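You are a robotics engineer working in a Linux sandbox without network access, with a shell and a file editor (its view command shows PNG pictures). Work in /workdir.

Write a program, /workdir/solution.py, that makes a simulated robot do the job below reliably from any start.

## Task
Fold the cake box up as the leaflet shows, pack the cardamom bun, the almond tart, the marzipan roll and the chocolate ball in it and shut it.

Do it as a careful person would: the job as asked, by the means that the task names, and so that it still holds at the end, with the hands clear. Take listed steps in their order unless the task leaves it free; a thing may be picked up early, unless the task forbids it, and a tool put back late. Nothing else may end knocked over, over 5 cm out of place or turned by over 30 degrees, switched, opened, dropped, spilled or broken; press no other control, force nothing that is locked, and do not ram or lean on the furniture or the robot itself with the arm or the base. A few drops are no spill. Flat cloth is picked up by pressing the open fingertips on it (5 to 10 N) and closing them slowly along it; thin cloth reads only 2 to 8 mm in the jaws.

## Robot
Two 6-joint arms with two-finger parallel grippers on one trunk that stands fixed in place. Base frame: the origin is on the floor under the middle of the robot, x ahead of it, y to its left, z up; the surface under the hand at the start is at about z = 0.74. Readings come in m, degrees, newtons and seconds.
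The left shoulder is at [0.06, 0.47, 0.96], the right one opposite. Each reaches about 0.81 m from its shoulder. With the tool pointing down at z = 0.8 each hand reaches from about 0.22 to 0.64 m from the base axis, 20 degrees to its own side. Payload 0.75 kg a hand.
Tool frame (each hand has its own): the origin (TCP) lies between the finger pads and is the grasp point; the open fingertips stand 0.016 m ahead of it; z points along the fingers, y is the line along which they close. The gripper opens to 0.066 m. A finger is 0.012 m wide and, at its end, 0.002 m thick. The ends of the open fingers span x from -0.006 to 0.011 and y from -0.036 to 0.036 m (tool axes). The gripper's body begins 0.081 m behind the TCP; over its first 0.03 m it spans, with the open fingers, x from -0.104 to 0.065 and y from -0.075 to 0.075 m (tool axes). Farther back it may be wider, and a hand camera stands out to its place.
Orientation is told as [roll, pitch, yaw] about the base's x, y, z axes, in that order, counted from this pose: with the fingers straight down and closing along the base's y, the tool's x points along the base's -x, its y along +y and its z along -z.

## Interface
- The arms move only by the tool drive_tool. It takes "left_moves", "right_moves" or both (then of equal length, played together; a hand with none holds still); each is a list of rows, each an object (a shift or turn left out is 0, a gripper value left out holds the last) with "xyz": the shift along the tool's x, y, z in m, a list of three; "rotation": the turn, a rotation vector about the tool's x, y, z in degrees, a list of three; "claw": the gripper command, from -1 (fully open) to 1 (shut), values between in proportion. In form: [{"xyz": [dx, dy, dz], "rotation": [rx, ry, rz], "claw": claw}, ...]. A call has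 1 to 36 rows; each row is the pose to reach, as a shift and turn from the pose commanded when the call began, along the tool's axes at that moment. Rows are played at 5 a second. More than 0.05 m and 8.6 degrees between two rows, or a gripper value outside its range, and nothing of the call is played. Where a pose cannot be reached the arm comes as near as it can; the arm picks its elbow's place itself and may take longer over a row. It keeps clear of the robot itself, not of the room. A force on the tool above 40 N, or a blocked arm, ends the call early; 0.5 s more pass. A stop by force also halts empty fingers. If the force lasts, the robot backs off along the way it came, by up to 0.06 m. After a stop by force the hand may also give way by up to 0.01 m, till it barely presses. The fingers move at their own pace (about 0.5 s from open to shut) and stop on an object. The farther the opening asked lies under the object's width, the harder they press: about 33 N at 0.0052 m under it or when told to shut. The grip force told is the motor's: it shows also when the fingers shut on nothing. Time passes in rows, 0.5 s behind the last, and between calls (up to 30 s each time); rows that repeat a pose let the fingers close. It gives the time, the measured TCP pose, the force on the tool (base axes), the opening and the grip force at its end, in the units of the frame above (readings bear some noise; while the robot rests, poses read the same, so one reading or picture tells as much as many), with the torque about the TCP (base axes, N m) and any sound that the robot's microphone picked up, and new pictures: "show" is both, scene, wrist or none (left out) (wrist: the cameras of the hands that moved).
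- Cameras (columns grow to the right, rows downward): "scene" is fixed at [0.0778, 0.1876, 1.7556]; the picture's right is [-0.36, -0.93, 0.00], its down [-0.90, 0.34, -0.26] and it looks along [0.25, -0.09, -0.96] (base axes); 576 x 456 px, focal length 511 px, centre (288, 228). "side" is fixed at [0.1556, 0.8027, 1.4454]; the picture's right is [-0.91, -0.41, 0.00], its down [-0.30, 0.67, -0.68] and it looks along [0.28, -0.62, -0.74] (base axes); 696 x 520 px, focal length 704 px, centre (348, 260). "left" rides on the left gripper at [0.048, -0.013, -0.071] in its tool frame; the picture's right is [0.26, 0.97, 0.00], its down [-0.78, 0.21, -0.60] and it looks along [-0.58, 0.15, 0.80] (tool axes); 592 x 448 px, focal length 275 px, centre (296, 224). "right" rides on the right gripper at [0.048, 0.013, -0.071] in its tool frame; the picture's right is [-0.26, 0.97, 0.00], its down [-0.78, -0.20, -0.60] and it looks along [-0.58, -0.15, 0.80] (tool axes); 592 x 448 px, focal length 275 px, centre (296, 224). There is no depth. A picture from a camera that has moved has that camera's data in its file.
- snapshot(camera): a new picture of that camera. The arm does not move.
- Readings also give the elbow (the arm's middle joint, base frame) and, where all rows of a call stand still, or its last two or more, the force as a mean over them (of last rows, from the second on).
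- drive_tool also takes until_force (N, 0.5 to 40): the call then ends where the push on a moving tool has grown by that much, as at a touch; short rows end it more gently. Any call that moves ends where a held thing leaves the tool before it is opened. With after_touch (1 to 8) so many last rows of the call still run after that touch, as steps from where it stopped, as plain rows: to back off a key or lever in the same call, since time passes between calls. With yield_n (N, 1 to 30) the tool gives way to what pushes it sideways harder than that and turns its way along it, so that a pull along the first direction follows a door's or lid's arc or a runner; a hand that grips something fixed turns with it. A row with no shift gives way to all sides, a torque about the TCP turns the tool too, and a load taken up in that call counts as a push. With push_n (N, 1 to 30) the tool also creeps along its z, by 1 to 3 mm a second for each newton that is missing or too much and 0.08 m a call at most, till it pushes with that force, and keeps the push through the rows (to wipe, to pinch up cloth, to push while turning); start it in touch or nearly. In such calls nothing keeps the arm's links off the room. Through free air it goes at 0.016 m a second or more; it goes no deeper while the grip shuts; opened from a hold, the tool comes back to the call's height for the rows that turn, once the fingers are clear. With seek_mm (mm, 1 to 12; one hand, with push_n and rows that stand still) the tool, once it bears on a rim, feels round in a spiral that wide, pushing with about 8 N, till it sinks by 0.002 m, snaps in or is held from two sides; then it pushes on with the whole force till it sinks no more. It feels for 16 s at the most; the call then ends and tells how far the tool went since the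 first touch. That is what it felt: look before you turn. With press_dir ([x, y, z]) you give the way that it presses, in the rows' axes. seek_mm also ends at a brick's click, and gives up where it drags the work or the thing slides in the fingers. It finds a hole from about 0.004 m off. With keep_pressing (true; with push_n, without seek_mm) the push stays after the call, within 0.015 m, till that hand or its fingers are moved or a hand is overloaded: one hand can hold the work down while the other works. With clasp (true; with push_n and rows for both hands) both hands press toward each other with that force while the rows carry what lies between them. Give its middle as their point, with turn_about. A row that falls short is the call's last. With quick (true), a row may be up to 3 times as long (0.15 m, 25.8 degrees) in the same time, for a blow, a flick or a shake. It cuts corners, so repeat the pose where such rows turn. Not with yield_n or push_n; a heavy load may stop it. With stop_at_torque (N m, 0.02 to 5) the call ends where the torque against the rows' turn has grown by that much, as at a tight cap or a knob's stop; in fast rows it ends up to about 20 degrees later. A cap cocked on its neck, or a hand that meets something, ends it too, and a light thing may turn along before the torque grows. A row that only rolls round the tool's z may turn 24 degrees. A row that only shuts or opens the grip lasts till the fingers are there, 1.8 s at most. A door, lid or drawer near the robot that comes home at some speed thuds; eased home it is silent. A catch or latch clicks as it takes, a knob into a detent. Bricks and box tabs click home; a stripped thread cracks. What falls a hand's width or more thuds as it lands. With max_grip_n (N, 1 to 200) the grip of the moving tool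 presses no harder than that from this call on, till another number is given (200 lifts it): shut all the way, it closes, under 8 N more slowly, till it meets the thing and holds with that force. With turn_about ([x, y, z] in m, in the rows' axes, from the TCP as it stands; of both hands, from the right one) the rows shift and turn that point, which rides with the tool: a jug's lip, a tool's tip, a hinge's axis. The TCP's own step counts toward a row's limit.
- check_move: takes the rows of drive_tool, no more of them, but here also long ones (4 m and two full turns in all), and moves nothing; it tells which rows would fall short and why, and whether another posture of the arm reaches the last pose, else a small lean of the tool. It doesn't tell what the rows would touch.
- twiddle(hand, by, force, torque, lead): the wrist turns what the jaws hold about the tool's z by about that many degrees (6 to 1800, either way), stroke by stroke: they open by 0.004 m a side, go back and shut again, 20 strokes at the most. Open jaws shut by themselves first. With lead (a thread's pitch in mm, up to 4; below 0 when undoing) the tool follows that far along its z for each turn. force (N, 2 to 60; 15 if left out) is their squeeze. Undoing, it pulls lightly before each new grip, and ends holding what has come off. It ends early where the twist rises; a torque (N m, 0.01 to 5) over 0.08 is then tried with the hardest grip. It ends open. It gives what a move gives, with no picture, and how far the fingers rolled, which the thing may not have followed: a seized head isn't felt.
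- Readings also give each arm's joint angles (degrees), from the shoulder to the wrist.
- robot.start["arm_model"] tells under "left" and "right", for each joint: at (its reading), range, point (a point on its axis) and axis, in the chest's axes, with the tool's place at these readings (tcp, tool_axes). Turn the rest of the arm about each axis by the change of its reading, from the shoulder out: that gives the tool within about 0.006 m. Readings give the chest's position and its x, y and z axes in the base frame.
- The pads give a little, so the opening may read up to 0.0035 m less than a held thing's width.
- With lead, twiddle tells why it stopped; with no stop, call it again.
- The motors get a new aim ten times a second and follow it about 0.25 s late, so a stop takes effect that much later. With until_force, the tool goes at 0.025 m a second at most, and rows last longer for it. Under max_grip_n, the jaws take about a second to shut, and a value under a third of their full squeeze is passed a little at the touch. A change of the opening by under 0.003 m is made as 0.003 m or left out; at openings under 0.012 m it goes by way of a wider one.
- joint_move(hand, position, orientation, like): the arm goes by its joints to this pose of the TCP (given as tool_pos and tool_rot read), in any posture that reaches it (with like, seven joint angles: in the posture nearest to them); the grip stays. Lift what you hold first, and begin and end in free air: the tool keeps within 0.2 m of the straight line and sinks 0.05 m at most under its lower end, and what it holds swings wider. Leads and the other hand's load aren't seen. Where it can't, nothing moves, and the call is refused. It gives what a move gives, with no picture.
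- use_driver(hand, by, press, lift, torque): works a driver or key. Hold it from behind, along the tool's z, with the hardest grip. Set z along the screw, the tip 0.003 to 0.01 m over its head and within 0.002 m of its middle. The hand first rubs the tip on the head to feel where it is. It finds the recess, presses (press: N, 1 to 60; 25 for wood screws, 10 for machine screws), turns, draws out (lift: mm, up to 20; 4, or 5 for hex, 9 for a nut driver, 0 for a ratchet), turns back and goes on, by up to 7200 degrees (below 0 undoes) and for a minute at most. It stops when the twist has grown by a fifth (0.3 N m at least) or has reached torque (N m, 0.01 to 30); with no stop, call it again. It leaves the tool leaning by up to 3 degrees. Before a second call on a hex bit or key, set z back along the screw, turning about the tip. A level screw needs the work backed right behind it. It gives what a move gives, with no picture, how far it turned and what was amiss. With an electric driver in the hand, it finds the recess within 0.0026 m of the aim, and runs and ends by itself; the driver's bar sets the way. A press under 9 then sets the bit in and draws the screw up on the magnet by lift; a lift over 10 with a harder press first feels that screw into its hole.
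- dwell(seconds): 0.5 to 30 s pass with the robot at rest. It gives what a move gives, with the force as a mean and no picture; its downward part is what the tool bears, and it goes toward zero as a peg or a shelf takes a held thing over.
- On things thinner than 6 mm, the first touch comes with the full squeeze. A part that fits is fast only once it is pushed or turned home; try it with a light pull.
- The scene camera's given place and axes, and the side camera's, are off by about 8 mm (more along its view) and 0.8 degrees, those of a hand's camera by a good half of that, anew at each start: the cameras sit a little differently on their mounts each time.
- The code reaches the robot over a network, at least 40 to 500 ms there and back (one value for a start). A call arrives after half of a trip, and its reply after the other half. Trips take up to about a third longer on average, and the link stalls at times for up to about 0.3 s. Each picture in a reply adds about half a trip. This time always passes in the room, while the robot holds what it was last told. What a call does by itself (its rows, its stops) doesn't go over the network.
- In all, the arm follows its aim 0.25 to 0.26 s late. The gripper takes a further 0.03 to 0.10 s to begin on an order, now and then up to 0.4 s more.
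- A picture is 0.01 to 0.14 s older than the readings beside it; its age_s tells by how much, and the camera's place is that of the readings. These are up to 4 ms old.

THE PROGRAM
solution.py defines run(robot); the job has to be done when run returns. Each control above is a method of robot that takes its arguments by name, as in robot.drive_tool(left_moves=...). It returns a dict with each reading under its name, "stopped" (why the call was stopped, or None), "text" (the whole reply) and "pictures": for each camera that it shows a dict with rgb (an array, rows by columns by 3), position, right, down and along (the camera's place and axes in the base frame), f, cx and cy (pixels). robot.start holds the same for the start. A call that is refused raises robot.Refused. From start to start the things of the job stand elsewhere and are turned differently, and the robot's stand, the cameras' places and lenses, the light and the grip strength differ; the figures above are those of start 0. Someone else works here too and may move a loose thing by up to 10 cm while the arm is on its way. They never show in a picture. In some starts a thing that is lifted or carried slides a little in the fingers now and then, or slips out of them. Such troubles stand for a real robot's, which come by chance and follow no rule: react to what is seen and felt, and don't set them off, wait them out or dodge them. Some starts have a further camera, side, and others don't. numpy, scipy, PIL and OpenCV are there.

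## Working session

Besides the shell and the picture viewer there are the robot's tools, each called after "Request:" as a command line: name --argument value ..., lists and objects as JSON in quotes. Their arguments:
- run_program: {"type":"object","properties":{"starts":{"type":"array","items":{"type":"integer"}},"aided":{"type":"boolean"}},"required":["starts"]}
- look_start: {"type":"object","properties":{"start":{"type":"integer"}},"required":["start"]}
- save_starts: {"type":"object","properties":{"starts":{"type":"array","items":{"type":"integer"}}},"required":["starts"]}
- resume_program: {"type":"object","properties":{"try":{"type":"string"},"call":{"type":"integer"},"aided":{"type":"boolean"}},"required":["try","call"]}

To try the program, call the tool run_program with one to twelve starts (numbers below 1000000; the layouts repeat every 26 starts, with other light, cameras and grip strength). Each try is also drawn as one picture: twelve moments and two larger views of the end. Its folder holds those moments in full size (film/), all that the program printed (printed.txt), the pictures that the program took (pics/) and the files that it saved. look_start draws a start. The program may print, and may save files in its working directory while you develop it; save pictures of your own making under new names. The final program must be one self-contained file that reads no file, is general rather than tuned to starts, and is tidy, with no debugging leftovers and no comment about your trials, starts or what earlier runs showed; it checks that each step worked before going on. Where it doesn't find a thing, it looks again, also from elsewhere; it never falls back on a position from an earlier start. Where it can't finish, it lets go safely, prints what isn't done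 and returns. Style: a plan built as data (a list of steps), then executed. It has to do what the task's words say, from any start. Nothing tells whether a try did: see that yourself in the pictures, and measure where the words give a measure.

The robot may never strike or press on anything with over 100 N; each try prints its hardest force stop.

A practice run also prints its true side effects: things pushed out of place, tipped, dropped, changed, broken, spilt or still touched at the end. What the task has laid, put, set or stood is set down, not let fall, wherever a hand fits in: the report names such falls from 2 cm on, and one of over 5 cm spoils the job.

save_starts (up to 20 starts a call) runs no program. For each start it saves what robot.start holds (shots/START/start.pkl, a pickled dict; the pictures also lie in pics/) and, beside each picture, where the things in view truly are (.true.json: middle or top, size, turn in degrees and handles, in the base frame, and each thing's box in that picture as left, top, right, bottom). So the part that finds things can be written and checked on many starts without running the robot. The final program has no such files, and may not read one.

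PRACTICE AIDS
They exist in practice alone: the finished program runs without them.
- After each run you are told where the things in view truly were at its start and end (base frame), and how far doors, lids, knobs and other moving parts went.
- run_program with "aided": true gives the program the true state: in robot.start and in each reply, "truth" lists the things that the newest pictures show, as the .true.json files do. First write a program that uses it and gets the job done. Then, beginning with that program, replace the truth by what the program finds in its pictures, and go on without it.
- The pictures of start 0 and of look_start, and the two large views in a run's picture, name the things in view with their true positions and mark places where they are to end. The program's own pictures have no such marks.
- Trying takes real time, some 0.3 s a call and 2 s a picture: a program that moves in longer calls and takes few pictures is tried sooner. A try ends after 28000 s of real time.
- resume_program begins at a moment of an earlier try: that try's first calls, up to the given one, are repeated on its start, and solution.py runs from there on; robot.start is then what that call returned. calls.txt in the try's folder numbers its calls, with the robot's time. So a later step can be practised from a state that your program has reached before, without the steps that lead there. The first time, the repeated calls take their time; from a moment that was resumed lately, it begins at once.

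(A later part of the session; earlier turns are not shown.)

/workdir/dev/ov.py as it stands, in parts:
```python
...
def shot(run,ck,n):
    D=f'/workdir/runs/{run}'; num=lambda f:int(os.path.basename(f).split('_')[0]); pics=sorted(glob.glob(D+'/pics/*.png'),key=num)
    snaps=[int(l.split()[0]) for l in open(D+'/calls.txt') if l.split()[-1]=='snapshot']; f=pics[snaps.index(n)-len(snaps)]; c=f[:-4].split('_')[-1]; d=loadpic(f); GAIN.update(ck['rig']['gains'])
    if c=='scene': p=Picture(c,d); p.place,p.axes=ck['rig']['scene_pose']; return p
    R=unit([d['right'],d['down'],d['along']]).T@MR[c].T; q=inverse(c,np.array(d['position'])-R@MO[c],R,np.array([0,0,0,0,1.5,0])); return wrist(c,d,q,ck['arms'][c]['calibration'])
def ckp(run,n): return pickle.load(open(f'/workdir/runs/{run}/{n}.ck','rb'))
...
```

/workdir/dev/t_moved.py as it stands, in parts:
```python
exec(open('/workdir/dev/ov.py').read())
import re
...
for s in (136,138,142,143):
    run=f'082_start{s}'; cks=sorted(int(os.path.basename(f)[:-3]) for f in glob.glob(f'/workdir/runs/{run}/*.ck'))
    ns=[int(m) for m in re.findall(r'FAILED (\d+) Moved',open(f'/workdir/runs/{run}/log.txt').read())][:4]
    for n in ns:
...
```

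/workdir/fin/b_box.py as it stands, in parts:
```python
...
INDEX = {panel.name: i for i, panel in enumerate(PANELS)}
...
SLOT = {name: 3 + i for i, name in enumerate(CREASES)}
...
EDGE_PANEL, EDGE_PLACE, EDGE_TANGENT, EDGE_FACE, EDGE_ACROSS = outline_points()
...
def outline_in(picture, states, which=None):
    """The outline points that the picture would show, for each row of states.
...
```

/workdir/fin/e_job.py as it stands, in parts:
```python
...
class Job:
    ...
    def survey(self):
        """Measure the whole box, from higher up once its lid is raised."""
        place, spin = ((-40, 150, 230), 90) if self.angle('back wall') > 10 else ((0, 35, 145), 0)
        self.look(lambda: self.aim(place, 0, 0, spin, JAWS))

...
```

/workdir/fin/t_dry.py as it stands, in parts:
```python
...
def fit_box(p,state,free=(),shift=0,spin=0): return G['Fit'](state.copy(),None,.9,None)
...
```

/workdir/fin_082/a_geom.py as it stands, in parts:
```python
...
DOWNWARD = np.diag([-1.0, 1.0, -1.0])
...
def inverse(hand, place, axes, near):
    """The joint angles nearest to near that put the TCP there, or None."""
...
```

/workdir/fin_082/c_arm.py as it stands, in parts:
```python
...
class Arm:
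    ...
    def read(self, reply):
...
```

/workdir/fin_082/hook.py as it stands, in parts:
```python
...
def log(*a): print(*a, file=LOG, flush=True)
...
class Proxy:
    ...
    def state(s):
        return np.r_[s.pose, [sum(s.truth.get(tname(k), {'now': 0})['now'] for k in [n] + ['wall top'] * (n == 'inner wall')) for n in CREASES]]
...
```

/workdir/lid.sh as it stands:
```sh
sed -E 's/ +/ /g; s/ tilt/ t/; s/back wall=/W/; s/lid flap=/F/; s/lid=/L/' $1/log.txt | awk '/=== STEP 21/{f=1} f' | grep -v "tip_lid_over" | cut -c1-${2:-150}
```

View /workdir/v/a.png

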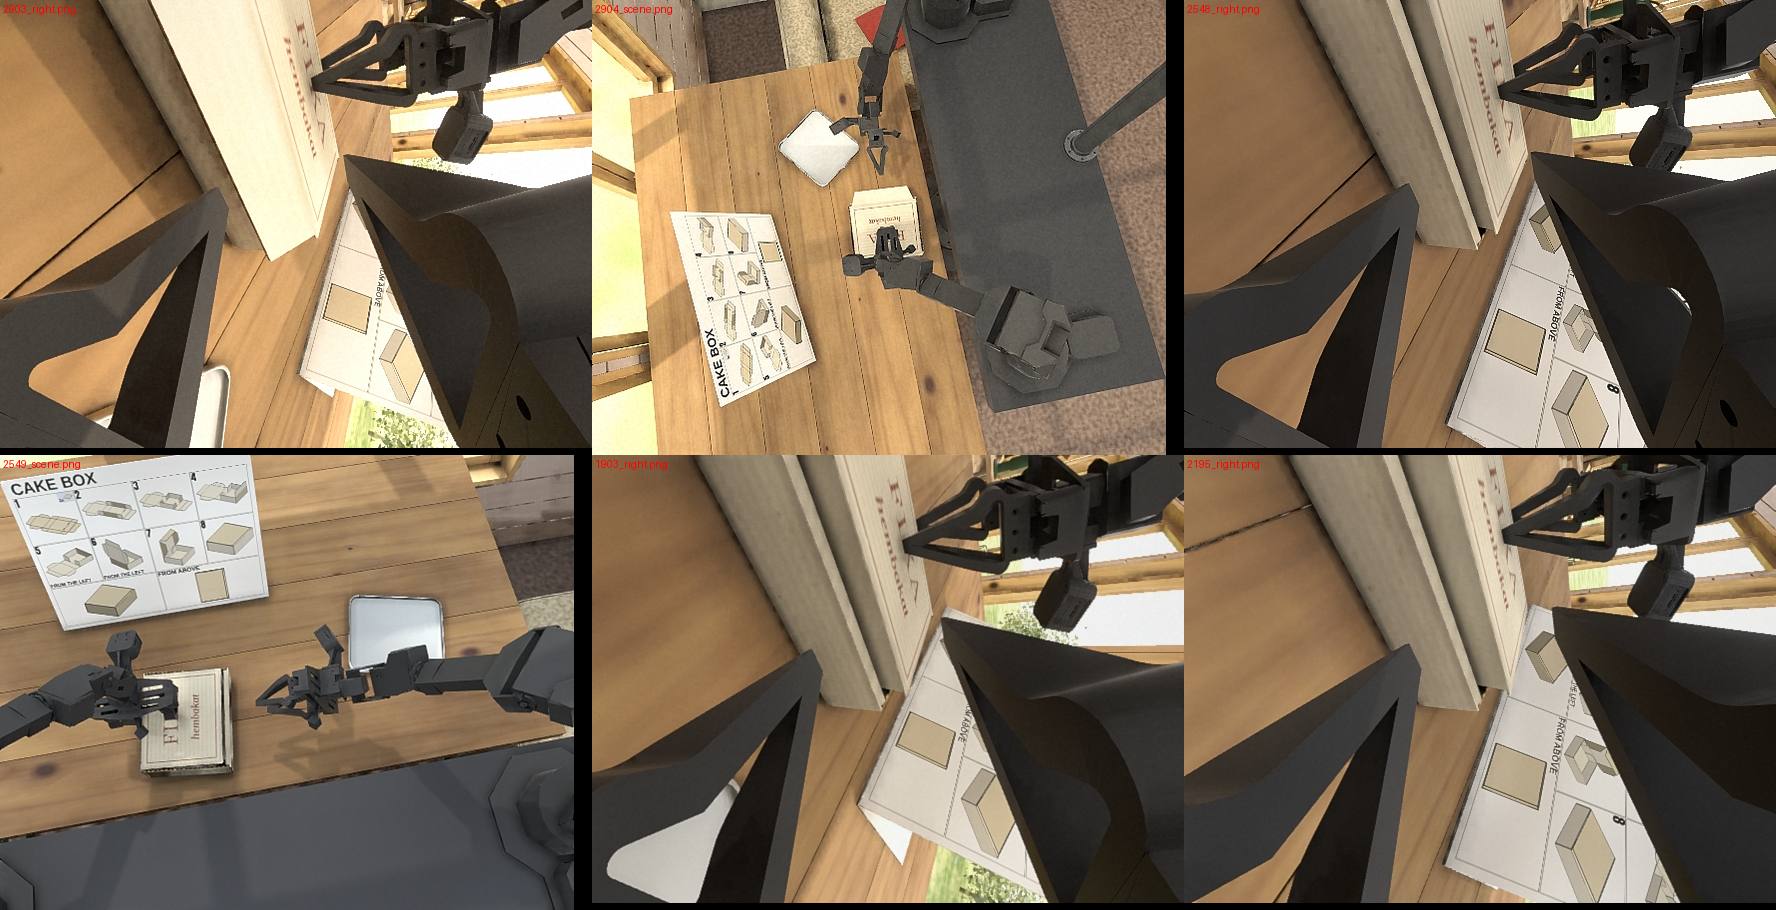

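```bash
cd /workdir && cat > dev/t_tuck.py <<'E'
import sys; sys.argv=sys.argv[:1]
exec(open('/workdir/dev/ov.py').read())
for run in ('157','160','161','163','167','175','179'):
    run='083_start'+run; L=open(f'/workdir/runs/{run}/log.txt').read(); L=L[L.index('=== STEP 21'):]
    ns=[int(x) for x in re.findall(r"FIT (\d+) \['r', 's'\]",L)]; cks=sorted(int(os.path.basename(f)[:-3]) for f in glob.glob(f'/workdir/runs/{run}/*.ck'))
    for n in ns[:6]:
        ck=ckp(run,max(c for c in cks if c<n)); S=ck['job']['box'].copy(); ck2=ckp(run,min(c for c in cks if c>n)); S[:3]=ck2['job']['box'][:3]
        S[SLOT['back wall']],S[SLOT['lid']],S[SLOT['flap']]=89,80,100
        pics=[shot(run,ck,n-1),shot(run,ck,n)]; out=[]
        for rng in ((30,111),(30,68),(90,100)):
            f=fit_box(pics,S,[{'lid':(69,90),'flap':rng}]); 
            due=sum(np.sum((lambda o:o.due&(EDGE_PANEL[o.point]==INDEX['flap']))(outline_in(p,f.state[None]))) for p in pics)
            out.append(f"l{f.state[SLOT['lid']]:.0f} f{f.state[SLOT['flap']]:.0f} m{f.match:.2f} fe{f.edges[INDEX['flap']]}/{due} fw{f.edges[INDEX['front wall']]+f.edges[INDEX['wall top']]} all{f.edges.sum()}")
        print(run[-3:],n,' | '.join(out))
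E
python3 dev/t_tuck.py
```

```text
157 2508 l86 f101 m1.00 fe0/0 fw49 all141 | l86 f76 m1.00 fe12/21 fw49 all155 | l86 f101 m1.00 fe0/0 fw49 all141
157 2530 l87 f100 m0.98 fe0/0 fw50 all138 | l87 f76 m0.98 fe12/20 fw50 all150 | l87 f100 m0.98 fe0/0 fw50 all138
157 2552 l88 f101 m0.98 fe0/0 fw68 all149 | l88 f75 m0.98 fe20/20 fw68 all168 | l88 f101 m0.98 fe0/0 fw68 all149
157 2607 l86 f100 m0.98 fe0/0 fw69 all171 | l87 f76 m0.98 fe20/20 fw69 all189 | l87 f101 m0.98 fe0/0 fw69 all171
157 2672 l91 f74 m1.00 fe19/20 fw57 all175 | l91 f100 m1.00 fe15/0 fw35 all149 | l91 f100 m1.00 fe0/0 fw58 all156
157 2694 l91 f74 m0.98 fe20/20 fw60 all177 | l91 f100 m1.00 fe14/0 fw33 all141 | l90 f100 m0.98 fe0/0 fw60 all158
160 1724 l84 f100 m0.98 fe1/1 fw30 all148 | l84 f54 m0.97 fe16/2 fw28 all152 | l84 f100 m0.98 fe1/1 fw30 all148
161 1792 l82 f100 m0.98 fe1/1 fw63 all151 | l83 f80 m0.96 fe21/22 fw63 all161 | l82 f100 m0.98 fe1/1 fw63 all151
163 1863 l84 f72 m0.95 fe21/21 fw55 all140 | l84 f72 m0.95 fe21/21 fw55 all140 | l83 f100 m0.97 fe1/0 fw56 all122
163 1885 l87 f68 m0.98 fe20/20 fw58 all148 | l87 f68 m0.98 fe20/20 fw58 all148 | l87 f100 m0.98 fe0/0 fw58 all128
163 1909 l88 f67 m0.98 fe20/20 fw58 all146 | l88 f67 m0.98 fe20/20 fw58 all146 | l88 f100 m0.98 fe0/0 fw58 all126
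163 1966 l87 f67 m0.98 fe20/20 fw59 all140 | l87 f67 m0.98 fe20/20 fw59 all140 | l87 f100 m1.00 fe0/0 fw59 all121
167 2864 l81 f29 m0.98 fe56/56 fw29 all173 | l81 f29 m0.98 fe56/56 fw29 all173 | l82 f100 m0.91 fe0/1 fw32 all118
167 2886 l82 f28 m0.99 fe56/56 fw30 all165 | l82 f28 m0.99 fe56/56 fw30 all165 | l82 f100 m0.90 fe0/1 fw32 all110
167 2908 l82 f29 m0.98 fe54/54 fw30 all166 | l82 f29 m0.98 fe54/54 fw30 all166 | l82 f100 m0.89 fe0/1 fw31 all115
167 2964 l84 f27 m0.96 fe54/54 fw30 all160 | l84 f27 m0.96 fe54/54 fw30 all160 | l83 f100 m0.86 fe0/1 fw31 all107
167 2986 l83 f27 m0.99 fe56/56 fw30 all171 | l83 f27 m0.99 fe56/56 fw30 all171 | l83 f100 m0.90 fe0/1 fw32 all117
167 3006 l83 f27 m0.98 fe56/56 fw31 all172 | l83 f27 m0.98 fe56/56 fw31 all172 | l83 f100 m0.89 fe0/1 fw33 all120
175 2152 l74 f78 m0.70 fe19/22 fw65 all122 | l91 f100 m0.70 fe13/0 fw39 all104 | l84 f103 m0.66 fe0/0 fw65 all112
175 2174 l86 f100 m0.98 fe0/0 fw63 all128 | l91 f100 m0.81 fe13/0 fw36 all103 | l87 f100 m0.98 fe0/0 fw63 all126
179 1547 l82 f78 m0.98 fe21/21 fw59 all168 | l82 f72 m0.98 fe4/28 fw37 all132 | l82 f100 m0.98 fe0/0 fw59 all150
179 1569 l76 f82 m0.70 fe21/22 fw58 all160 | l80 f26 m0.91 fe18/56 fw31 all142 | l80 f100 m0.98 fe0/0 fw58 all150
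```

```bash
cd /workdir && awk '/=== STEP 17/{f=1} f' runs/083_start171/log.txt | grep -v FIT | cut -c1-190 | head -90
```

```text
=== STEP 17 pack the cardamom bun 2033 t1787
  2035 travel<park l 1788.9 [-69.5 295.6 242.3] e 0.3 5.5 2.3 / -0.1 -1.4 1.1 ff 0 0 0 F 11 -2 2 b 5 w 66.0 0.1
  2037 travel<park r 1793.3 [-2.0 -478.9 240.4] e -1.4 -2.1 0.4 / 0.7 0.3 0.2 ff 0 0 0 F 10 7 1 b 3 w 66.0 0.3
CAKE 2038 bun scene 220 match 0.66 393 -299 0 err 1.0 -2.0 -5.0 local 86 -416 17 tilt 0
CAKE 2038 tart scene 220 match 0.66 486 -217 75.0 err 3.0 -4.0 79.0 local 169 -324 17 tilt 0
CAKE 2038 roll scene 220 match 0.64 400 -211 90.0 err 3.0 -7.0 90.0 local 83 -323 16 tilt 2
CAKE 2038 ball scene 220 match 0.62 476 -311 0 err 2.0 -3.0 -5.0 local 169 -419 19 tilt 0
  2040 travel<overlook r 1800.0 [110.8 -375.0 173.9] e -1.0 3.9 -3.2 / 0.7 0.7 -0.0 ff 0 0 0 F -9 -4 -0 b -4 w 66.0 0.0
CAKE 2041 bun right 170 match 0.76 393 -301 0 err 1.0 -4.0 -5.0 local 86 -416 17 tilt 0
  2045 travel<pack r 1806.6 [87.4 -410.4 55.3] e -2.8 7.4 0.3 / 1.0 0.9 0.4 ff 0 0 0 F -1 2 2 b -6 w 66.0 0.1
CAKE 2046 bun right 24 match 0.74 421 -296 0 err -1.0 -4.0 -4.0 local 116 -408 17 tilt 0
--- FAILED 2046 Failed it has been moved pack<run<run<<module><_run_code
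  2048 <genexpr><ease r 1809.6 [77.6 -417.7 152.1] e -1.8 7.7 5.9 / 2.5 0.2 0.4 ff 0 0 0 F 1 1 -10 b -1 w 66.0 0.0
--- FAILED 2048 Unreachable the right hand does not reach [ 0.3  -0.35  0.98] joints<arc<travel<park<look
  2052 travel<overlook r 1820.7 [109.0 -363.2 184.3] e -2.8 15.7 7.2 / 5.3 0.8 2.3 ff 0 0 0 F -10 -7 -2 b -5 w 66.0 0.1
CAKE 2053 bun right 170 match 0.78 423 -296 0 err 1.0 -4.0 -4.0 local 116 -408 17 tilt 0
  2057 travel<pack r 1828.5 [119.1 -404.8 56.7] e -0.0 4.7 1.7 / 1.1 -0.6 -0.1 ff 0 0 0 F 1 0 4 b -2 w 66.0 0.1
CAKE 2058 bun right 24 match 0.77 423 -295 0 err 1.0 -3.0 -4.0 local 116 -408 17 tilt 0
  2061 pack<run r 1830.0 [116.7 -407.2 31.7] e -2.1 2.1 -0.3 / 0.2 0.1 -0.1 ff 0 0 0 F -2 -1 5 b -3 w 66.0 0.0
  2063 pack<run r 1831.6 [118.7 -403.9 12.0] e -0.1 5.5 2.0 / 0.4 -0.1 0.4 ff 0 0 0 F -7 -3 6 b -1 w 66.0 0.0
  2065 bring<pack r 1834.7 [119.8 -402.9 11.0] e 1.0 6.4 1.0 / 0.7 -0.2 0.3 ff 0 0 0 F -3 -1 3 b -1 w 44.3 8.8
  2067 bring<pack r 1836.2 [119.9 -404.2 56.3] e 1.1 5.1 3.3 / 0.8 -0.6 -0.0 ff 0 0 0 F 7 3 -8 b -3 w 43.9 3.8
--- FAILED 2067 Unreachable the right hand does not reach [ 0.35 -0.01  0.79] joints<follow<plan<bring<pack
  2069 pack<run r 1837.0 [119.8 -404.0 56.4] e 1.0 5.3 3.4 / 0.7 -0.6 0.1 ff 0 0 0 F 6 4 -6 b -1 w 43.9 3.8
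  2071 set_down<pack r 1838.5 [116.3 -404.9 25.1] e -2.5 4.4 0.1 / 0.4 0.2 0.2 ff 0 0 0 F -4 -1 3 b -6 w 43.9 3.5
  2073 set_down<pack r 1839.9 [119.0 -403.2 11.1] e 0.2 6.1 1.1 / 0.3 -0.2 0.5 ff 0 0 0 F -5 -2 6 b 0 w 43.9 3.7
  2075 set_down<pack r 1842.0 [118.9 -403.1 11.1] e 0.1 6.2 1.1 / 0.4 0.0 0.2 ff 0 0 0 F 2 -1 0 b -2 w 64.0 0.1
  2077 set_down<pack r 1844.4 [113.9 -413.9 115.3] e 1.9 3.5 3.3 / 0.7 -0.4 0.4 ff 0 0 0 F -0 2 -8 b -5 w 64.0 0.1
--- FAILED 2077 Unreachable the right hand does not reach [ 0.3  -0.35  0.98] joints<arc<travel<park<look
  2081 travel<overlook r 1853.0 [115.0 -378.3 183.0] e 3.2 0.5 5.8 / 1.1 -0.8 1.0 ff 0 0 0 F 0 -1 -7 b -0 w 64.0 0.0
CAKE 2082 bun right 170 match 0.76 420 -292 0 err 1.0 -3.0 -3.0 local 112 -405 17 tilt 0
  2086 travel<pack r 1861.0 [113.3 -404.5 52.4] e -2.5 1.4 -2.6 / 0.0 0.4 -0.1 ff 0 0 0 F -2 -3 2 b -6 w 64.0 0.2
CAKE 2087 bun right 24 match 0.80 418 -294 0 err -1.0 -5.0 -3.0 local 112 -405 17 tilt 0
  2090 pack<run r 1862.5 [114.3 -403.8 31.9] e -1.4 2.0 -0.1 / 0.0 0.1 0.2 ff 0 0 0 F -1 -0 4 b -4 w 64.0 0.1
  2092 pack<run r 1864.1 [115.4 -401.7 13.1] e -0.3 4.1 3.1 / 0.3 0.1 0.5 ff 0 0 0 F -7 -4 7 b 0 w 64.0 0.1
  2094 bring<pack r 1868.3 [119.0 -399.3 13.1] e 3.3 6.5 3.1 / 0.8 -0.7 0.6 ff 0 0 0 F 0 -0 3 b 1 w 42.3 2.7
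  2096 bring<pack r 1869.7 [116.0 -402.3 55.2] e 0.3 3.5 2.2 / 0.4 -0.1 0.1 ff 0 0 0 F 5 4 -7 b -2 w 42.9 4.5
--- FAILED 2096 Unreachable the right hand does not reach [ 0.35 -0.01  0.79] joints<follow<plan<bring<pack
  2098 pack<run r 1870.5 [115.9 -401.6 56.4] e 0.2 4.2 3.4 / 0.6 -0.1 0.2 ff 0 0 0 F 5 4 -7 b -2 w 42.9 4.7
  2100 set_down<pack r 1872.0 [112.6 -403.1 23.9] e -3.1 2.8 -1.1 / 0.1 0.5 0.6 ff 0 0 0 F -4 -1 4 b -5 w 42.9 4.3
  2102 set_down<pack r 1873.3 [116.8 -401.6 12.5] e 1.0 4.2 2.5 / 0.4 -0.4 0.3 ff 0 0 0 F -6 -4 7 b 1 w 42.9 5.1
  2104 set_down<pack r 1875.8 [117.7 -401.6 12.6] e 2.0 4.2 2.6 / 0.5 -0.7 0.3 ff 0 0 0 F 2 0 -0 b -3 w 64.0 0.0
  2106 set_down<pack r 1878.2 [108.5 -410.7 116.9] e -0.5 3.2 4.9 / 1.1 -0.6 0.6 ff 0 0 0 F -1 2 -9 b -6 w 64.0 0.1
--- FAILED 2106 Unreachable the right hand does not reach [ 0.3  -0.35  0.98] joints<arc<travel<park<look
  2110 travel<overlook r 1886.8 [112.6 -374.4 185.0] e 0.8 4.4 7.9 / 1.8 -0.9 1.3 ff 0 0 0 F -2 -1 -7 b 0 w 64.0 0.1
CAKE 2111 bun right 170 match 0.76 419 -291 0 err 1.0 -4.0 -2.0 local 111 -403 17 tilt 0
  2115 travel<pack r 1894.6 [113.8 -400.2 56.5] e -0.9 4.7 1.5 / 0.3 -0.2 0.1 ff 0 0 0 F 2 -0 4 b -3 w 64.0 0.0
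CAKE 2116 bun right 24 match 0.78 419 -290 0 err 1.0 -3.0 -2.0 local 111 -403 17 tilt 0
  2119 pack<run r 1896.1 [111.2 -402.1 31.8] e -3.2 2.6 -0.2 / -0.1 0.3 0.4 ff 0 0 0 F -1 -0 4 b -3 w 64.0 0.1
  2121 pack<run r 1897.7 [112.3 -399.9 11.2] e -2.0 4.8 1.2 / 0.3 0.2 0.6 ff 0 0 0 F -7 -3 7 b 0 w 64.0 0.1
  2123 bring<pack r 1900.8 [115.0 -398.7 11.8] e 0.6 5.9 1.8 / 0.8 -0.4 0.5 ff 0 0 0 F -3 -2 4 b -0 w 45.2 2.8
  2125 bring<pack r 1902.2 [114.1 -401.1 55.0] e -0.3 3.6 2.0 / 0.5 -0.5 0.4 ff 0 0 0 F 5 5 -8 b -2 w 45.2 2.6
--- FAILED 2125 Unreachable the right hand does not reach [ 0.35 -0.01  0.79] joints<follow<plan<bring<pack
  2127 pack<run r 1903.0 [113.5 -401.1 55.1] e -0.9 3.6 2.1 / 0.6 -0.4 0.6 ff 0 0 0 F 5 4 -7 b -2 w 45.2 3.3
  2129 set_down<pack r 1904.4 [110.8 -402.6 23.4] e -3.6 2.1 -1.6 / 0.1 0.5 0.5 ff 0 0 0 F -3 -3 5 b -5 w 45.2 2.4
  2131 set_down<pack r 1905.8 [114.2 -400.6 10.9] e -0.2 4.0 0.9 / 0.6 -0.2 0.3 ff 0 0 0 F -6 -4 7 b 1 w 45.2 2.6
  2133 set_down<pack r 1908.3 [115.0 -399.7 11.7] e 0.7 5.0 1.7 / 0.9 -0.6 0.5 ff 0 0 0 F 1 1 -0 b -4 w 64.4 0.1
  2135 set_down<pack r 1910.7 [108.2 -410.4 115.2] e 0.6 2.4 3.2 / 0.9 -0.4 0.8 ff 0 0 0 F -0 2 -8 b -5 w 64.4 0.0
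--- FAILED 2135 Unreachable the right hand does not reach [ 0.3  -0.35  0.98] joints<arc<travel<park<look
  2139 travel<overlook r 1919.5 [112.4 -375.0 184.1] e 0.6 3.9 7.0 / 1.7 -0.6 1.8 ff 0 0 0 F -2 -2 -7 b 0 w 64.4 0.1
CAKE 2140 bun right 170 match 0.76 417 -289 0 err 1.0 -4.0 -1.0 local 109 -402 17 tilt 0
  2144 travel<pack r 1927.3 [111.1 -400.6 54.9] e -1.3 2.5 -0.1 / 0.5 0.0 -0.1 ff 0 0 0 F 1 1 2 b -4 w 64.4 0.1
CAKE 2145 bun right 24 match 0.80 416 -289 0 err -0.0 -4.0 -1.0 local 109 -402 17 tilt 0
  2148 pack<run r 1928.7 [108.7 -401.6 31.8] e -3.5 1.2 -0.2 / 0.0 0.3 0.4 ff 0 0 0 F 1 -0 4 b -3 w 64.4 0.1
  2150 pack<run r 1930.4 [109.5 -398.8 11.6] e -2.7 4.1 1.6 / 0.3 0.3 0.6 ff 0 0 0 F -7 -3 7 b 1 w 64.4 0.0
  2152 bring<pack r 1933.5 [111.4 -397.9 10.8] e -0.8 5.0 0.8 / 0.5 0.0 0.5 ff 0 0 0 F -2 -3 4 b -0 w 48.5 1.4
  2154 bring<pack r 1934.9 [110.3 -399.9 54.8] e -1.9 2.9 1.8 / 0.4 -0.1 0.2 ff 0 0 0 F 5 4 -8 b -2 w 48.5 1.2
--- FAILED 2154 Unreachable the right hand does not reach [ 0.35 -0.01  0.79] joints<follow<plan<bring<pack
  2156 pack<run r 1935.7 [110.3 -400.0 55.3] e -1.9 2.8 2.3 / 0.3 -0.2 0.5 ff 0 0 0 F 7 5 -8 b -2 w 48.5 1.3
  2158 set_down<pack r 1937.1 [107.0 -400.5 23.5] e -5.2 2.3 -1.5 / 0.2 0.6 0.3 ff 0 0 0 F -3 -2 5 b -4 w 48.5 1.0
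  2160 set_down<pack r 1938.5 [109.5 -399.2 10.1] e -2.7 3.7 0.1 / 0.1 0.2 0.7 ff 0 0 0 F -7 -3 6 b -0 w 48.5 1.2
  2162 set_down<pack r 1940.5 [109.3 -399.2 10.0] e -2.9 3.7 0.0 / 0.2 0.4 0.6 ff 0 0 0 F 2 -1 0 b -2 w 64.5 0.1
  2164 set_down<pack r 1942.9 [106.8 -408.1 114.4] e 1.4 2.9 2.4 / 0.6 -0.4 0.6 ff 0 0 0 F 0 2 -8 b -1 w 64.5 0.1
--- FAILED 2164 Unreachable the right hand does not reach [ 0.3  -0.35  0.98] joints<arc<travel<park<look
  2168 travel<overlook r 1951.8 [113.0 -376.9 181.8] e 1.2 1.9 4.7 / 1.2 -0.5 1.0 ff 0 0 0 F -6 -4 -4 b 3 w 64.5 0.0
CAKE 2169 bun right 170 match 0.76 413 -286 0 err 2.0 -3.0 1.0 local 104 -400 17 tilt 0
  2173 travel<pack r 1959.8 [105.2 -400.2 53.6] e -3.1 0.2 -1.4 / -0.2 0.4 -0.3 ff 0 0 0 F -3 -3 3 b -6 w 64.5 0.0
CAKE 2174 bun right 24 match 0.79 411 -287 0 err -0.0 -4.0 1.0 local 104 -400 17 tilt 0
  2177 pack<run r 1961.3 [104.1 -397.2 30.6] e -3.8 3.0 -1.4 / 0.1 0.4 0.5 ff 0 0 0 F 0 -1 4 b -4 w 64.5 0.0
  2179 pack<run r 1962.9 [106.3 -394.7 9.9] e -1.7 5.5 -0.1 / 0.5 -0.1 0.9 ff 0 0 0 F -7 -3 8 b 1 w 64.5 0.0
  2181 bring<pack r 1966.4 [106.5 -395.0 9.7] e -1.4 5.3 -0.3 / 0.1 0.2 0.7 ff 0 0 0 F -7 -4 4 b -2 w 44.5 2.6
  2183 bring<pack r 1967.9 [104.7 -397.2 53.6] e -3.3 3.1 0.6 / -0.0 0.3 0.6 ff 0 0 0 F 0 2 -6 b -3 w 44.5 3.3
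--- FAILED 2183 Unreachable the right hand does not reach [ 0.35 -0.01  0.79] joints<follow<plan<bring<pack
  2185 pack<run r 1968.7 [105.3 -397.0 54.5] e -2.7 3.3 1.5 / -0.1 0.1 0.7 ff 0 0 0 F 1 1 -7 b -2 w 44.5 3.2
  2187 set_down<pack r 1970.2 [104.9 -397.4 24.2] e -3.0 2.9 -0.8 / -0.4 0.3 0.4 ff 0 0 0 F -2 -2 4 b -5 w 44.5 3.3
  2189 set_down<pack r 1971.6 [106.3 -396.0 9.6] e -1.7 4.2 -0.4 / -0.1 0.1 0.4 ff 0 0 0 F -6 -4 7 b 0 w 44.5 3.0
  2191 set_down<pack r 1973.7 [106.8 -395.6 10.0] e -1.2 4.6 -0.0 / 0.1 0.2 0.1 ff 0 0 0 F 2 0 -1 b -2 w 64.5 0.1
  2193 set_down<pack r 1976.1 [101.9 -406.4 115.7] e 0.8 2.0 3.8 / 0.7 -0.7 0.5 ff 0 0 0 F -1 2 -9 b -6 w 64.5 0.1
--- FAILED 2193 Unreachable the right hand does not reach [ 0.3  -0.35  0.98] joints<arc<travel<park<look
  2197 travel<overlook r 1984.9 [113.7 -375.6 178.1] e 1.9 3.3 1.0 / 1.1 -0.3 1.3 ff 0 0 0 F -10 -4 -1 b -5 w 64.5 0.1
```

```bash
cd /workdir && sed -n '/^Cake = /,/^def /p' fin/d_find.py | head -40; grep -n "CAKES" -A8 fin/d_find.py | head -40; cat runs/083_start171/printed.txt | head -20
```

```text
Cake = namedtuple('Cake', 'layers corners girth slot')
CAKES = {
    'cardamom bun': Cake([('orange', [(24, 24, 1), (27, 27, 7), (27, 27, 12), (24, 24, 19), (15, 15, 25)])],
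                         1, 11, (22, 32, 151)),
    'almond tart': Cake([('golden', [(24, 16, 0), (31.5, 22.5, 21)]), ('white', [(27.5, 18.5, 23)])],
                        1, 16, (-22, -15, 174)),
    'marzipan roll': Cake([('chocolate', [(34, 6, 1), (34, 13, 11), (34, 7, 22)]),
                           ('green', [(18, 6, 1), (18, 13, 11), (18, 7, 22)])], 0.2, 11, (50, -14, 155)),
    'chocolate ball': Cake([('cocoa', [(10, 10, 2), (16, 16, 8), (17.5, 17.5, 14), (15, 15, 22), (8, 8, 28)])],
                           1, 14, (-46, 38, 205))}
Sighting = namedtuple('Sighting', 'match place yaw')


def half_sizes(cake):
145:CAKES = {
146-    'cardamom bun': Cake([('orange', [(24, 24, 1), (27, 27, 7), (27, 27, 12), (24, 24, 19), (15, 15, 25)])],
147-                         1, 11, (22, 32, 151)),
148-    'almond tart': Cake([('golden', [(24, 16, 0), (31.5, 22.5, 21)]), ('white', [(27.5, 18.5, 23)])],
149-                        1, 16, (-22, -15, 174)),
150-    'marzipan roll': Cake([('chocolate', [(34, 6, 1), (34, 13, 11), (34, 7, 22)]),
151-                           ('green', [(18, 6, 1), (18, 13, 11), (18, 7, 22)])], 0.2, 11, (50, -14, 155)),
152-    'chocolate ball': Cake([('cocoa', [(10, 10, 2), (16, 16, 8), (17.5, 17.5, 14), (15, 15, 22), (8, 8, 28)])],
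153-                           1, 14, (-46, 38, 205))}
Could not pack the cardamom bun: it slipped from the fingers.
Not done: pack the cardamom bun; pack the almond tart; pack the marzipan roll; pack the chocolate ball; shut the lid
```

```bash
cd /workdir && cat fin/a_geom.py; ls runs/083_start171/*.ck | sort -V | tail -4; awk '/=== STEP 17/{f=1} f' runs/083_start171/log.txt | grep -v FIT | cut -c1-190 | sed -n '91,125p'
```

```text
"""Fold the cake box as the leaflet shows, pack the four cakes in it and shut it.

The job is the list PLAN at the end of this file. Every step acts, looks at the result with the
cameras and tries again if it fell short. World places are in metres; places on the box are in
millimetres in its own frame (origin in the middle of its floor, x to its right side, y to its
lid, z up). Angles are in degrees, except those of the arms' joints.
"""
import copy
import re
from collections import namedtuple
from contextlib import suppress
from functools import partial
from itertools import product

import cv2
import numpy as np
from scipy.optimize import least_squares
from scipy.spatial.transform import Rotation

TABLE = 0.74
UP = np.array([0.0, 0.0, 1.0])
DOWNWARD = np.diag([-1.0, 1.0, -1.0])


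class Failed(Exception):
    """A step cannot be finished."""


class Moved(Failed):
    """The box is not where it was last seen."""


class Unreachable(Failed):
    """A pose is out of the arm's reach; nothing of that move was played."""


# ---------------------------------------------------------------------------------- geometry

def unit(v):
    v = np.asarray(v, float)
    return v / (np.linalg.norm(v, axis=-1, keepdims=True) + 1e-12)


def polar(angle):
    return np.array([np.cos(np.radians(angle)), np.sin(np.radians(angle))])


def cos(angle):
    return np.cos(np.radians(angle))


def sin(angle):
    return np.sin(np.radians(angle))


def heading(v):
    return np.degrees(np.arctan2(v[1], v[0]))


def ramp(start, end, steps):
    return np.linspace(start, end, steps + 1)[1:]


def turn(vector):
    """The matrix of a rotation vector."""
    return cv2.Rodrigues(np.radians(np.array(vector, float)))[0]


def turn_of(matrix):
    """The rotation vector of a matrix."""
    return Rotation.from_matrix(matrix).as_rotvec(degrees=True)


def about(axis, radians):
    i, j = (axis + 1) % 3, (axis + 2) % 3
    matrix = np.eye(3)
    matrix[i, i] = matrix[j, j] = np.cos(radians)
    matrix[j, i] = np.sin(radians)
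    matrix[i, j] = -matrix[j, i]
    return matrix


def leaning(toward, angle, spin):
    """Tool axes: the fingers lean by angle toward one heading and close along the heading spin."""
    return turn([angle * sin(toward), -angle * cos(toward), 0]) @ turn([0, 0, spin - 90]) @ DOWNWARD


# -------------------------------------------------------------------------------- kinematics

SHOULDER = {'left': np.array([0.06, 0.47, 0.96]), 'right': np.array([0.06, -0.47, 0.96])}
JOINT_SIGN = {'left': np.array([-1, 1, 1, -1, 1, -1]), 'right': np.ones(6)}
UPPER_ARM = np.array([0.05955, 0.0, 0.3])
FOREARM, HAND = 0.3, 0.1998
FLANGE = np.array([[0.0, 0, 1], [0, 1, 0], [-1, 0, 0]])
JOINT_LOW = np.radians([-175, -104, 2, -175, -105, -175])
JOINT_HIGH = np.radians([175, 70, 178, 175, 126, 175])
DEAD_BAND = np.radians([0.17, 1.1, 0.45, 0.25, 0.4, 0.3])
STIFFNESS = np.array([43, 215, 215, 10.4, 37, 10.4])
TIP = np.array([0.0032, 0.0, 0.016])
JAWS = 66


def links(q):
    """Axes of the waist, forearm, wrist and hand, and the elbow and wrist from the shoulder."""
    waist = about(2, q[0])
    forearm = waist @ about(1, q[1] + q[2] - np.pi / 2)
    wrist = forearm @ about(0, q[3])
    elbow = waist @ about(1, q[1]) @ UPPER_ARM
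    return waist, forearm, wrist, wrist @ about(1, q[4]), elbow, elbow + FOREARM * forearm[:, 0]


def forward(hand, q):
    *_, last, _, wrist_at = links(q)
    axes = last @ about(0, q[5]) @ FLANGE
    return SHOULDER[hand] + wrist_at + HAND * axes[:, 2], axes


def jacobian(q):
    waist, forearm, wrist, last, elbow_at, wrist_at = links(q)
    axes = np.array([UP, waist[:, 1], waist[:, 1], forearm[:, 0], wrist[:, 1], last[:, 0]])
    points = np.array([np.zeros(3), np.zeros(3), elbow_at, wrist_at, wrist_at, wrist_at])
    return np.vstack([np.cross(axes, wrist_at + HAND * last[:, 0] - points).T, axes.T])


def inverse(hand, place, axes, near):
    """The joint angles nearest to near that put the TCP there, or None."""
    wrist = place - HAND * axes[:, 2] - SHOULDER[hand]
    span, upper = np.linalg.norm(wrist), np.linalg.norm(UPPER_ARM)
    if span > upper + FOREARM - 1e-4:
        return None
    crank = np.arctan2(UPPER_ARM[0], UPPER_ARM[2])
    q1 = np.arctan2(wrist[1], wrist[0])
    q2 = (np.arctan2(np.hypot(*wrist[:2]), wrist[2]) - crank
          - np.arccos((upper ** 2 + span ** 2 - FOREARM ** 2) / (2 * upper * span)))
    q3 = np.pi + crank - np.arccos((upper ** 2 + FOREARM ** 2 - span ** 2) / (2 * upper * FOREARM))
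    m = (about(2, q1) @ about(1, q2 + q3 - np.pi / 2)).T @ axes @ FLANGE.T
    both = [np.array([q1, q2, q3, np.arctan2(s * m[1, 0], -s * m[2, 0]),
                      s * np.arccos(np.clip(m[0, 0], -1, 1)), np.arctan2(s * m[0, 1], s * m[0, 2])])
            for s in (1, -1)]
    return min(both, key=lambda q: np.abs(q - near)[3:] @ [1, 9, 1])


def joint_errors(calibration, q):
    """True minus read joint angles: fixed offsets, and sag under the arm's own weight."""
    waist, forearm, wrist, last, elbow_at, wrist_at = links(q)
    hand = 0.096 * last[:, 0]
    lower = hand + 0.96 * (wrist_at - elbow_at) + 0.135 * forearm[:, 0]
    loads = ((lower + 2.24 * elbow_at, waist[:, 1]), (lower, waist[:, 1]),
             (hand, forearm[:, 0]), (hand, wrist[:, 1]))
    weight = [9.81 * (moment[0] * axis[1] - moment[1] * axis[0]) for moment, axis in loads]
    return calibration[6:12] + calibration[12:18] * np.array([0, *weight, 0])


runs/083_start171/2017.ck
runs/083_start171/2031.ck
runs/083_start171/2033.ck
runs/083_start171/2214.ck
CAKE 2198 bun right 170 match 0.77 409 -284 0 err 1.0 -3.0 1.0 local 101 -398 17 tilt 0
  2202 travel<pack r 1992.9 [102.6 -397.9 54.4] e -1.5 0.9 -0.6 / -0.0 -0.1 -0.1 ff 0 0 0 F 1 -0 3 b -4 w 64.5 0.0
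CAKE 2203 bun right 24 match 0.79 407 -284 0 err -1.0 -3.0 1.0 local 101 -398 17 tilt 0
  2206 pack<run r 1994.4 [98.9 -394.5 30.5] e -4.6 3.9 -1.5 / 0.3 0.5 0.6 ff 0 0 0 F -0 -0 4 b -4 w 64.5 0.1
  2208 pack<run r 1996.0 [100.7 -394.1 10.1] e -2.8 4.3 0.1 / 0.2 0.3 0.5 ff 0 0 0 F -6 -4 6 b -0 w 64.5 0.1
  2210 bring<pack r 1999.1 [101.9 -391.4 11.2] e -1.6 7.0 1.2 / 0.5 0.1 1.1 ff 0 0 0 F -5 -4 6 b -0 w 46.1 2.3
  2212 bring<pack r 2000.5 [102.9 -394.1 57.1] e -0.6 4.3 4.1 / 0.2 -0.5 0.7 ff 0 0 0 F 7 4 -7 b -1 w 47.3 0.8
--- FAILED 2212 Failed it slipped from the fingers bring<pack<run<run<<module>
  2214 <genexpr><ease r 2003.6 [97.4 -407.7 147.9] e 2.4 0.8 3.7 / 0.6 -0.5 0.6 ff 0 0 0 F -0 2 -9 b -2 w 61.0 0.1
--- FAILED 2214 Unreachable the right hand does not reach [ 0.3  -0.35  0.98] joints<arc<travel<park<look
=== end it slipped from the fingers 2214 t2004 337 127 -5 d 6.1 -2.5 -0.4 fw90 iw179 bw40 l3 f51 rs90 rfe90(-4) rbe94 rw90 ls90 lfe90(-4) lbe93 lw89 
--- FAILED 2214 Unreachable the right hand does not reach [ 0.3  -0.35  0.98] joints<arc<travel<park<run
=== cpu 40 mem 232556
```

```bash
cd /workdir && for s in 157 167; do echo "## $s"; grep -B7 -A16 "slipped" runs/083_start$s/log.txt | grep -v FIT | cut -c1-200 | head -34; done; echo; grep -h "bring<pack" runs/083*/log.txt | awk '{print $(NF-1), $NF}' | awk '{printf "%s/%s ", $1,$2} NR%4==0{print ""}' | column -c 200 | head -30
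```

```text
## 157
  2299 travel<pack r 2624.9 [120.7 -460.1 54.9] e -0.3 -0.3 -0.1 / -0.2 0.0 -0.2 ff 0 0 0 F 2 1 4 b -3 w 65.7 0.0
CAKE 2300 bun right 24 match 0.82 407 -358 0 err 1.0 0.5 -13.0 local 118 -459 17 tilt 0
  2303 pack<run r 2627.7 [118.7 -459.9 32.7] e -1.8 0.3 0.7 / -0.1 -0.0 -0.2 ff 0 0 0 F 2 2 6 b -1 w 65.7 0.0
  2305 pack<run r 2630.0 [118.9 -459.2 9.9] e -1.5 1.0 -0.1 / -0.0 0.2 0.5 ff 0 0 0 F -6 -3 6 b -4 w 65.7 0.0
  2307 bring<pack r 2633.6 [119.1 -458.4 8.7] e -1.4 1.8 -1.3 / 0.2 0.1 0.5 ff 0 0 0 F -3 -1 5 b -3 w 44.8 0.0
--- FAILED 2307 Failed it slipped from the fingers bring<pack<run<run<<module>
  2309 <genexpr><ease r 2636.9 [112.0 -449.4 104.2] e -1.3 1.1 2.3 / 0.2 0.0 0.3 ff 0 0 0 F 0 -2 -8 b 1 w 58.9 0.2
  2311 travel<park r 2642.5 [7.3 -465.5 241.1] e -4.1 -1.8 1.1 / 0.3 -0.1 0.4 ff 0 0 0 F 6 5 -2 b 1 w 66.1 0.2
  2313 travel<look l 2645.2 [-37.2 149.1 228.6] e 2.8 -0.9 -1.4 / 0.2 -0.6 0.3 ff 0 0 0 F -8 6 -2 b -4 w 65.7 0.1
--- survey<run 2315 t2645 339 110 -6 d 3.7 1.0 -0.4 fw90 iw179 bw41(-3) l5(+3) f63 rs90(-3) rfe90 rbe96 rw90(-3) ls90 lfe90 lbe94 lw88 
  2317 travel<park l 2649.0 [-81.7 304.6 241.2] e -3.1 2.7 1.2 / 0.1 0.0 -0.1 ff 0 0 0 F 11 -2 2 b 5 w 65.7 0.0
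  2319 travel<overlook r 2654.7 [145.6 -421.1 175.3] e 1.3 2.0 -1.8 / 0.2 0.3 -0.3 ff 0 0 0 F -6 -1 1 b -2 w 66.1 0.0
CAKE 2320 bun right 170 match 0.78 407 -358 0 err 1.0 0.5 -13.0 local 118 -458 17 tilt 0
  2322 travel<pack r 2658.8 [119.2 -460.0 53.1] e -0.1 0.0 -1.9 / -0.1 -0.0 -0.0 ff 0 0 0 F 1 2 5 b -2 w 66.1 0.1
CAKE 2323 bun right 24 match 0.81 408 -358 0 err 2.0 0.5 -13.0 local 118 -458 17 tilt 0
  2326 pack<run r 2661.5 [119.7 -459.3 31.6] e -0.1 0.6 -0.4 / -0.1 0.0 0.4 ff 0 0 0 F 0 3 5 b -2 w 66.1 0.0
  2328 pack<run r 2663.6 [117.9 -460.8 10.1] e -1.9 -0.9 0.1 / -0.2 0.4 0.1 ff 0 0 0 F -4 -3 5 b -5 w 66.1 0.1
  2330 bring<pack r 2667.3 [119.9 -459.4 9.0] e 0.1 0.5 -1.0 / 0.1 -0.2 0.1 ff 0 0 0 F -2 -2 4 b -4 w 47.9 1.8
  2332 bring<pack r 2669.2 [120.1 -459.4 53.0] e 0.3 0.5 -0.0 / -0.2 0.1 0.1 ff 0 0 0 F -1 -0 -9 b -1 w 47.9 1.6
## 167
  2657 travel<pack r 2385.1 [164.1 -209.3 52.2] e -1.7 -0.4 -2.8 / -0.4 0.0 0.1 ff 0 0 0 F 2 2 6 b 1 w 65.8 0.0
CAKE 2658 bun right 24 match 0.80 485 -108 0 err -3.0 0.5 -142.0 local 167 -210 17 tilt 0
  2661 pack<run r 2386.5 [163.4 -209.4 29.8] e -2.3 -0.9 -2.2 / -0.4 0.2 0.0 ff 0 0 0 F 2 1 5 b 1 w 65.8 0.1
  2663 pack<run r 2388.1 [162.6 -208.2 8.3] e -3.0 0.3 -1.7 / -0.1 0.2 0.3 ff 0 0 0 F -5 -6 6 b -2 w 65.8 0.0
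  2665 bring<pack r 2391.3 [163.5 -207.5 8.4] e -2.1 1.0 -1.6 / -0.1 0.1 0.1 ff 0 0 0 F -6 -9 4 b -1 w 45.2 0.8
--- FAILED 2665 Failed it slipped from the fingers bring<pack<run<run<<module>
  2667 <genexpr><ease r 2394.3 [153.4 -216.1 97.4] e -2.2 -0.8 -4.5 / -0.5 0.8 -0.0 ff 0 0 0 F 0 -0 -8 b -6 w 58.7 0.0
  2669 travel<park r 2397.5 [-6.2 -464.1 243.6] e -3.5 1.2 3.6 / 1.1 0.1 0.0 ff 0 0 0 F 10 6 0 b 3 w 65.8 0.0
  2671 travel<look l 2399.7 [-38.3 150.3 224.2] e 1.7 0.3 -5.8 / 0.8 0.2 0.3 ff 0 0 0 F -9 8 -4 b -7 w 65.8 0.0
--- survey<run 2673 t2400 341 114 -4 d -3.2 0.6 -0.3 fw90 iw179 bw40 l5 f42 rs90 rfe90 rbe94 rw90 ls89 lfe90 lbe92 lw90 
  2675 travel<park l 2402.2 [-62.9 303.5 242.8] e -1.8 2.1 2.8 / 0.1 -0.5 -0.2 ff 0 0 0 F 11 -3 2 b 4 w 65.8 0.0
  2677 travel<overlook r 2408.8 [117.1 -259.6 174.7] e 0.6 2.0 -2.4 / 0.0 -0.1 0.2 ff 0 0 0 F -8 -9 -0 b -3 w 65.8 0.0
CAKE 2678 bun right 170 match 0.74 485 -107 0 err -3.0 -0.5 -141.0 local 167 -209 17 tilt 0
  2682 travel<pack r 2416.2 [165.4 -209.2 51.2] e -0.7 -1.5 -3.8 / -0.4 -0.2 0.1 ff 0 0 0 F 1 0 5 b -0 w 65.8 0.0
CAKE 2683 bun right 24 match 0.80 484 -107 0 err -4.0 -0.5 -141.0 local 167 -209 17 tilt 0
  2686 pack<run r 2417.6 [163.9 -209.4 27.3] e -2.1 -1.9 -4.7 / -0.6 0.2 -0.2 ff 0 0 0 F -2 -4 6 b -1 w 65.8 0.0
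  2688 pack<run r 2419.4 [163.2 -208.3 8.6] e -2.8 -0.8 -1.4 / -0.5 0.4 0.3 ff 0 0 0 F -7 -8 5 b -1 w 65.8 0.1
  2690 bring<pack r 2423.0 [166.1 -205.8 9.8] e 0.1 1.7 -0.2 / 0.2 -0.2 0.4 ff 0 0 0 F -7 -8 5 b -1 w 44.5 3.8
bash: column: command not found
```

```bash
cd /workdir && python3 - <<'E'
import sys; sys.argv=sys.argv[:1]
exec(open('/workdir/dev/ov.py').read())
ck=ckp('083_start171',2214); a=ck['arms']['right']; print(np.degrees(a['q']).round(0))
for q in (a['q'],):
    print(np.degrees(inverse('right',np.array([.3,-.35,.98+.016]),DOWNWARD,q)).round(0))
for s in (157,160,161,163,167,175,179,158,181):
    r=f'083_start{s}'; L=open(f'/workdir/runs/{r}/log.txt').read()
    ns=[int(x) for x in re.findall(r"=== STEP (?:18|19|20|21) \D+ (\d+)",L)]
    print(s,[tuple(np.degrees(ckp(r,n)['arms']['right']['q'][3:]).round().astype(int).tolist()) for n in ns])
E
```

```text
[  21.   -1.  131. -147.  -23.  128.]
[  27.  -16.  119. -180.  -77. -153.]
157 [(-5, 62, 14), (5, 60, -13), (0, 65, 4), (25, 65, -51)]
160 [(-3, 61, 9), (7, 58, -18), (1, 64, -1), (27, 63, -57)]
161 [(-6, 53, 16), (6, 58, -13), (0, 64, 4), (26, 63, -51)]
163 [(-5, 55, 12), (6, 60, -16), (1, 67, 0), (27, 65, -55)]
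167 [(-6, 53, 13), (4, 58, -15), (-2, 65, 2), (24, 65, -53)]
175 [(-5, 53, 14), (6, 58, -14), (0, 64, 3), (26, 63, -53)]
179 [(-6, 60, 12), (5, 59, -15), (-1, 64, 2), (25, 64, -54)]
158 [(-5, 54, 13), (5, 57, -14), (0, 64, 2), (30, 59, -56)]
181 [(-4, 58, 8), (7, 55, -20), (0, 61, -2), (27, 60, -59)]
```

```bash
cd /workdir && cat fin/t_dry.py | head -60; grep -n "^20[3-4][0-9] " runs/083_start171/calls.txt | head -12
```

```text
"dry run of the final program on a perfect arm with faked sight: python3 fin/t_dry.py x y yaw"
import os,sys,tempfile,numpy as np
src=''.join(open(f'/workdir/fin/{n}.py').read() for n in ('a_geom','b_box','c_arm','d_find','e_job','f_fold','g_pack','hook'))
os.chdir(tempfile.mkdtemp()); G={'__name__':'solution'}; exec(compile(src,'solution.py','exec'),G); g=type('g',(),G)
X=[float(v) for v in sys.argv[1:4]] or [380,140,0]
class Fake:
    def __init__(s):
        s.t=0; s.w={'left':.066,'right':.066}; s.q={}; s.cmd={}; s.seen=set()
        for h,p in (('left',[.3185,.1558,1.03]),('right',[.389,-.15,.98])):
            s.q[h]=G['inverse'](h,np.array(p),G['DOWNWARD'],np.array([0,0,1.4,0,1.5,0])); s.cmd[h]=G['forward'](h,s.q[h])
        s.start=s.rd(); s.start['pictures']={c:{'rgb':np.zeros((4,4,3),'u1')} for c in ('scene','left','right')}
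    def rd(s):
        r={'time_s':round(s.t,1),'text':'','stopped':None}
        for h in s.q:
            q=s.q[h]
            if G['JOB']: q=G['JOB'].arms[h].drive.q if s.use is None or h not in s.use else s.use[h]
            p,R=G['forward'](h,q); q=np.degrees(q*G['JOINT_SIGN'][h])
            r.update({h+'_tool_pos':p,h+'_tool_rot':G['Rotation'].from_matrix(R@G['DOWNWARD'].T).as_euler('xyz',degrees=True),h+'_joint angles':[q[0],q[1],0,*q[2:]],
                      h+'_ft_force':[0,0,-G['JOB'].arms[h].drive.aim.force[2] if G['JOB'] else 0],h+'_ft_torque':[0,0,0],h+'_width':s.w[h],h+'_finger_force':3*bool(s.w[h]>0 and s.held)})
        return r
    use=None; held=0
    def drive_tool(s,**k):
        rows=sys._getframe(2).f_locals['rows']; src=sys._getframe(2).f_locals['source']; s.use={h:d.q for h,d in rows[src[-1]].items()}
        for row in rows[:src[-1]+1]:
            for h,d in row.items():
                q=np.degrees(d.q); p=d.aim.place
                m=[n for n,c in (('q2',q[1]>67),('q5',abs(q[4])<10),('q4',abs(q[3])>165),('q6',abs(q[5])>168),('q3',q[2]<22),('plate',p[0]<(.275 if d.aim.force[2]<-5 else .245) and p[2]<.9)) if c]
                key=(h,tuple(m),G['P'].step)
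                if m and key not in s.seen: s.seen.add(key); G['log']('--- NEAR',m,h,np.round(p,3),np.round(q))
        for h in ('left','right'):
            assert len(k.get(h+'_moves',[]))<=36
            last=np.zeros(3),np.eye(3)
            for row in k.get(h+'_moves',[]):
                now=np.array(row['xyz']),G['turn'](row['rotation']); assert G['steps_between'](last,now,.05,8.6)==1; last=now
                if 'claw' in row: s.w[h]=max((1-row['claw'])*.033,s.held if h=='right' else .001)
        s.t+=.2*len(k.get('left_moves') or k.get('right_moves'))+.9; r=s.rd(); s.use=None; return r
    def check_move(s,**k): s.t+=.2; return {'text':''}
    def dwell(s,seconds): s.t+=seconds; return s.rd()
F=Fake(); G['Rig'].picture=lambda s,c:type('P',(),dict(camera=c))
def fit_box(p,state,free=(),shift=0,spin=0): return G['Fit'](state.copy(),None,.9,None)
G['_fit_box']=fit_box; G['bare_share']=lambda *a:0
def cal(job):
    job.box[:3]=X; job.park('left','right'); state=job.box.copy()
    for hand,views in G['CALIBRATION_VIEWS'].items():
        job.box[:3]=np.clip(state[:3],(330,100,-10),(400,200 if hand=='left' else 150,10))
        for v in views:
            with G['suppress'](G['Unreachable']): job.travel(hand,job.aim(*v,66))
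        job.park(hand)
    job.box=state; job.room=np.full(G['GRID'].shape[:2],100,'f4')
G['PLAN'][0]=G['PLAN'][0]._replace(act=cal); S=G['SLOT']
def after(n,f):
    o=G[n]
    def w(job,*a,**k): o(job,*a,**k); f(job,*a,**k)
    G[n]=w
    for i,s in enumerate(G['PLAN']):
        if s.act is o: G['PLAN'][i]=s._replace(act=w)
def setv(job,**k):
    for n,v in k.items(): job.box[S[n.replace('_',' ')]]=v
after('pinch_up',lambda j,h,*a:setv(j,**{h.name:12}))
after('lever_up',lambda j,h,*a:setv(j,**{h.name:j.angle(h.name)+24}))
2030:2030 1784.1 s snapshot
2031:2031 1784.2 s snapshot
2032:2032 1784.9 s check_move
2033:2033 1786.7 s drive_tool
2034:2034 1786.7 s check_move
2035:2035 1788.9 s drive_tool
2036:2036 1788.9 s check_move
2037:2037 1793.3 s drive_tool
2038:2038 1793.3 s snapshot
2039:2039 1794.2 s check_move
2040:2040 1800.0 s drive_tool
2041:2041 1800.0 s snapshot
```

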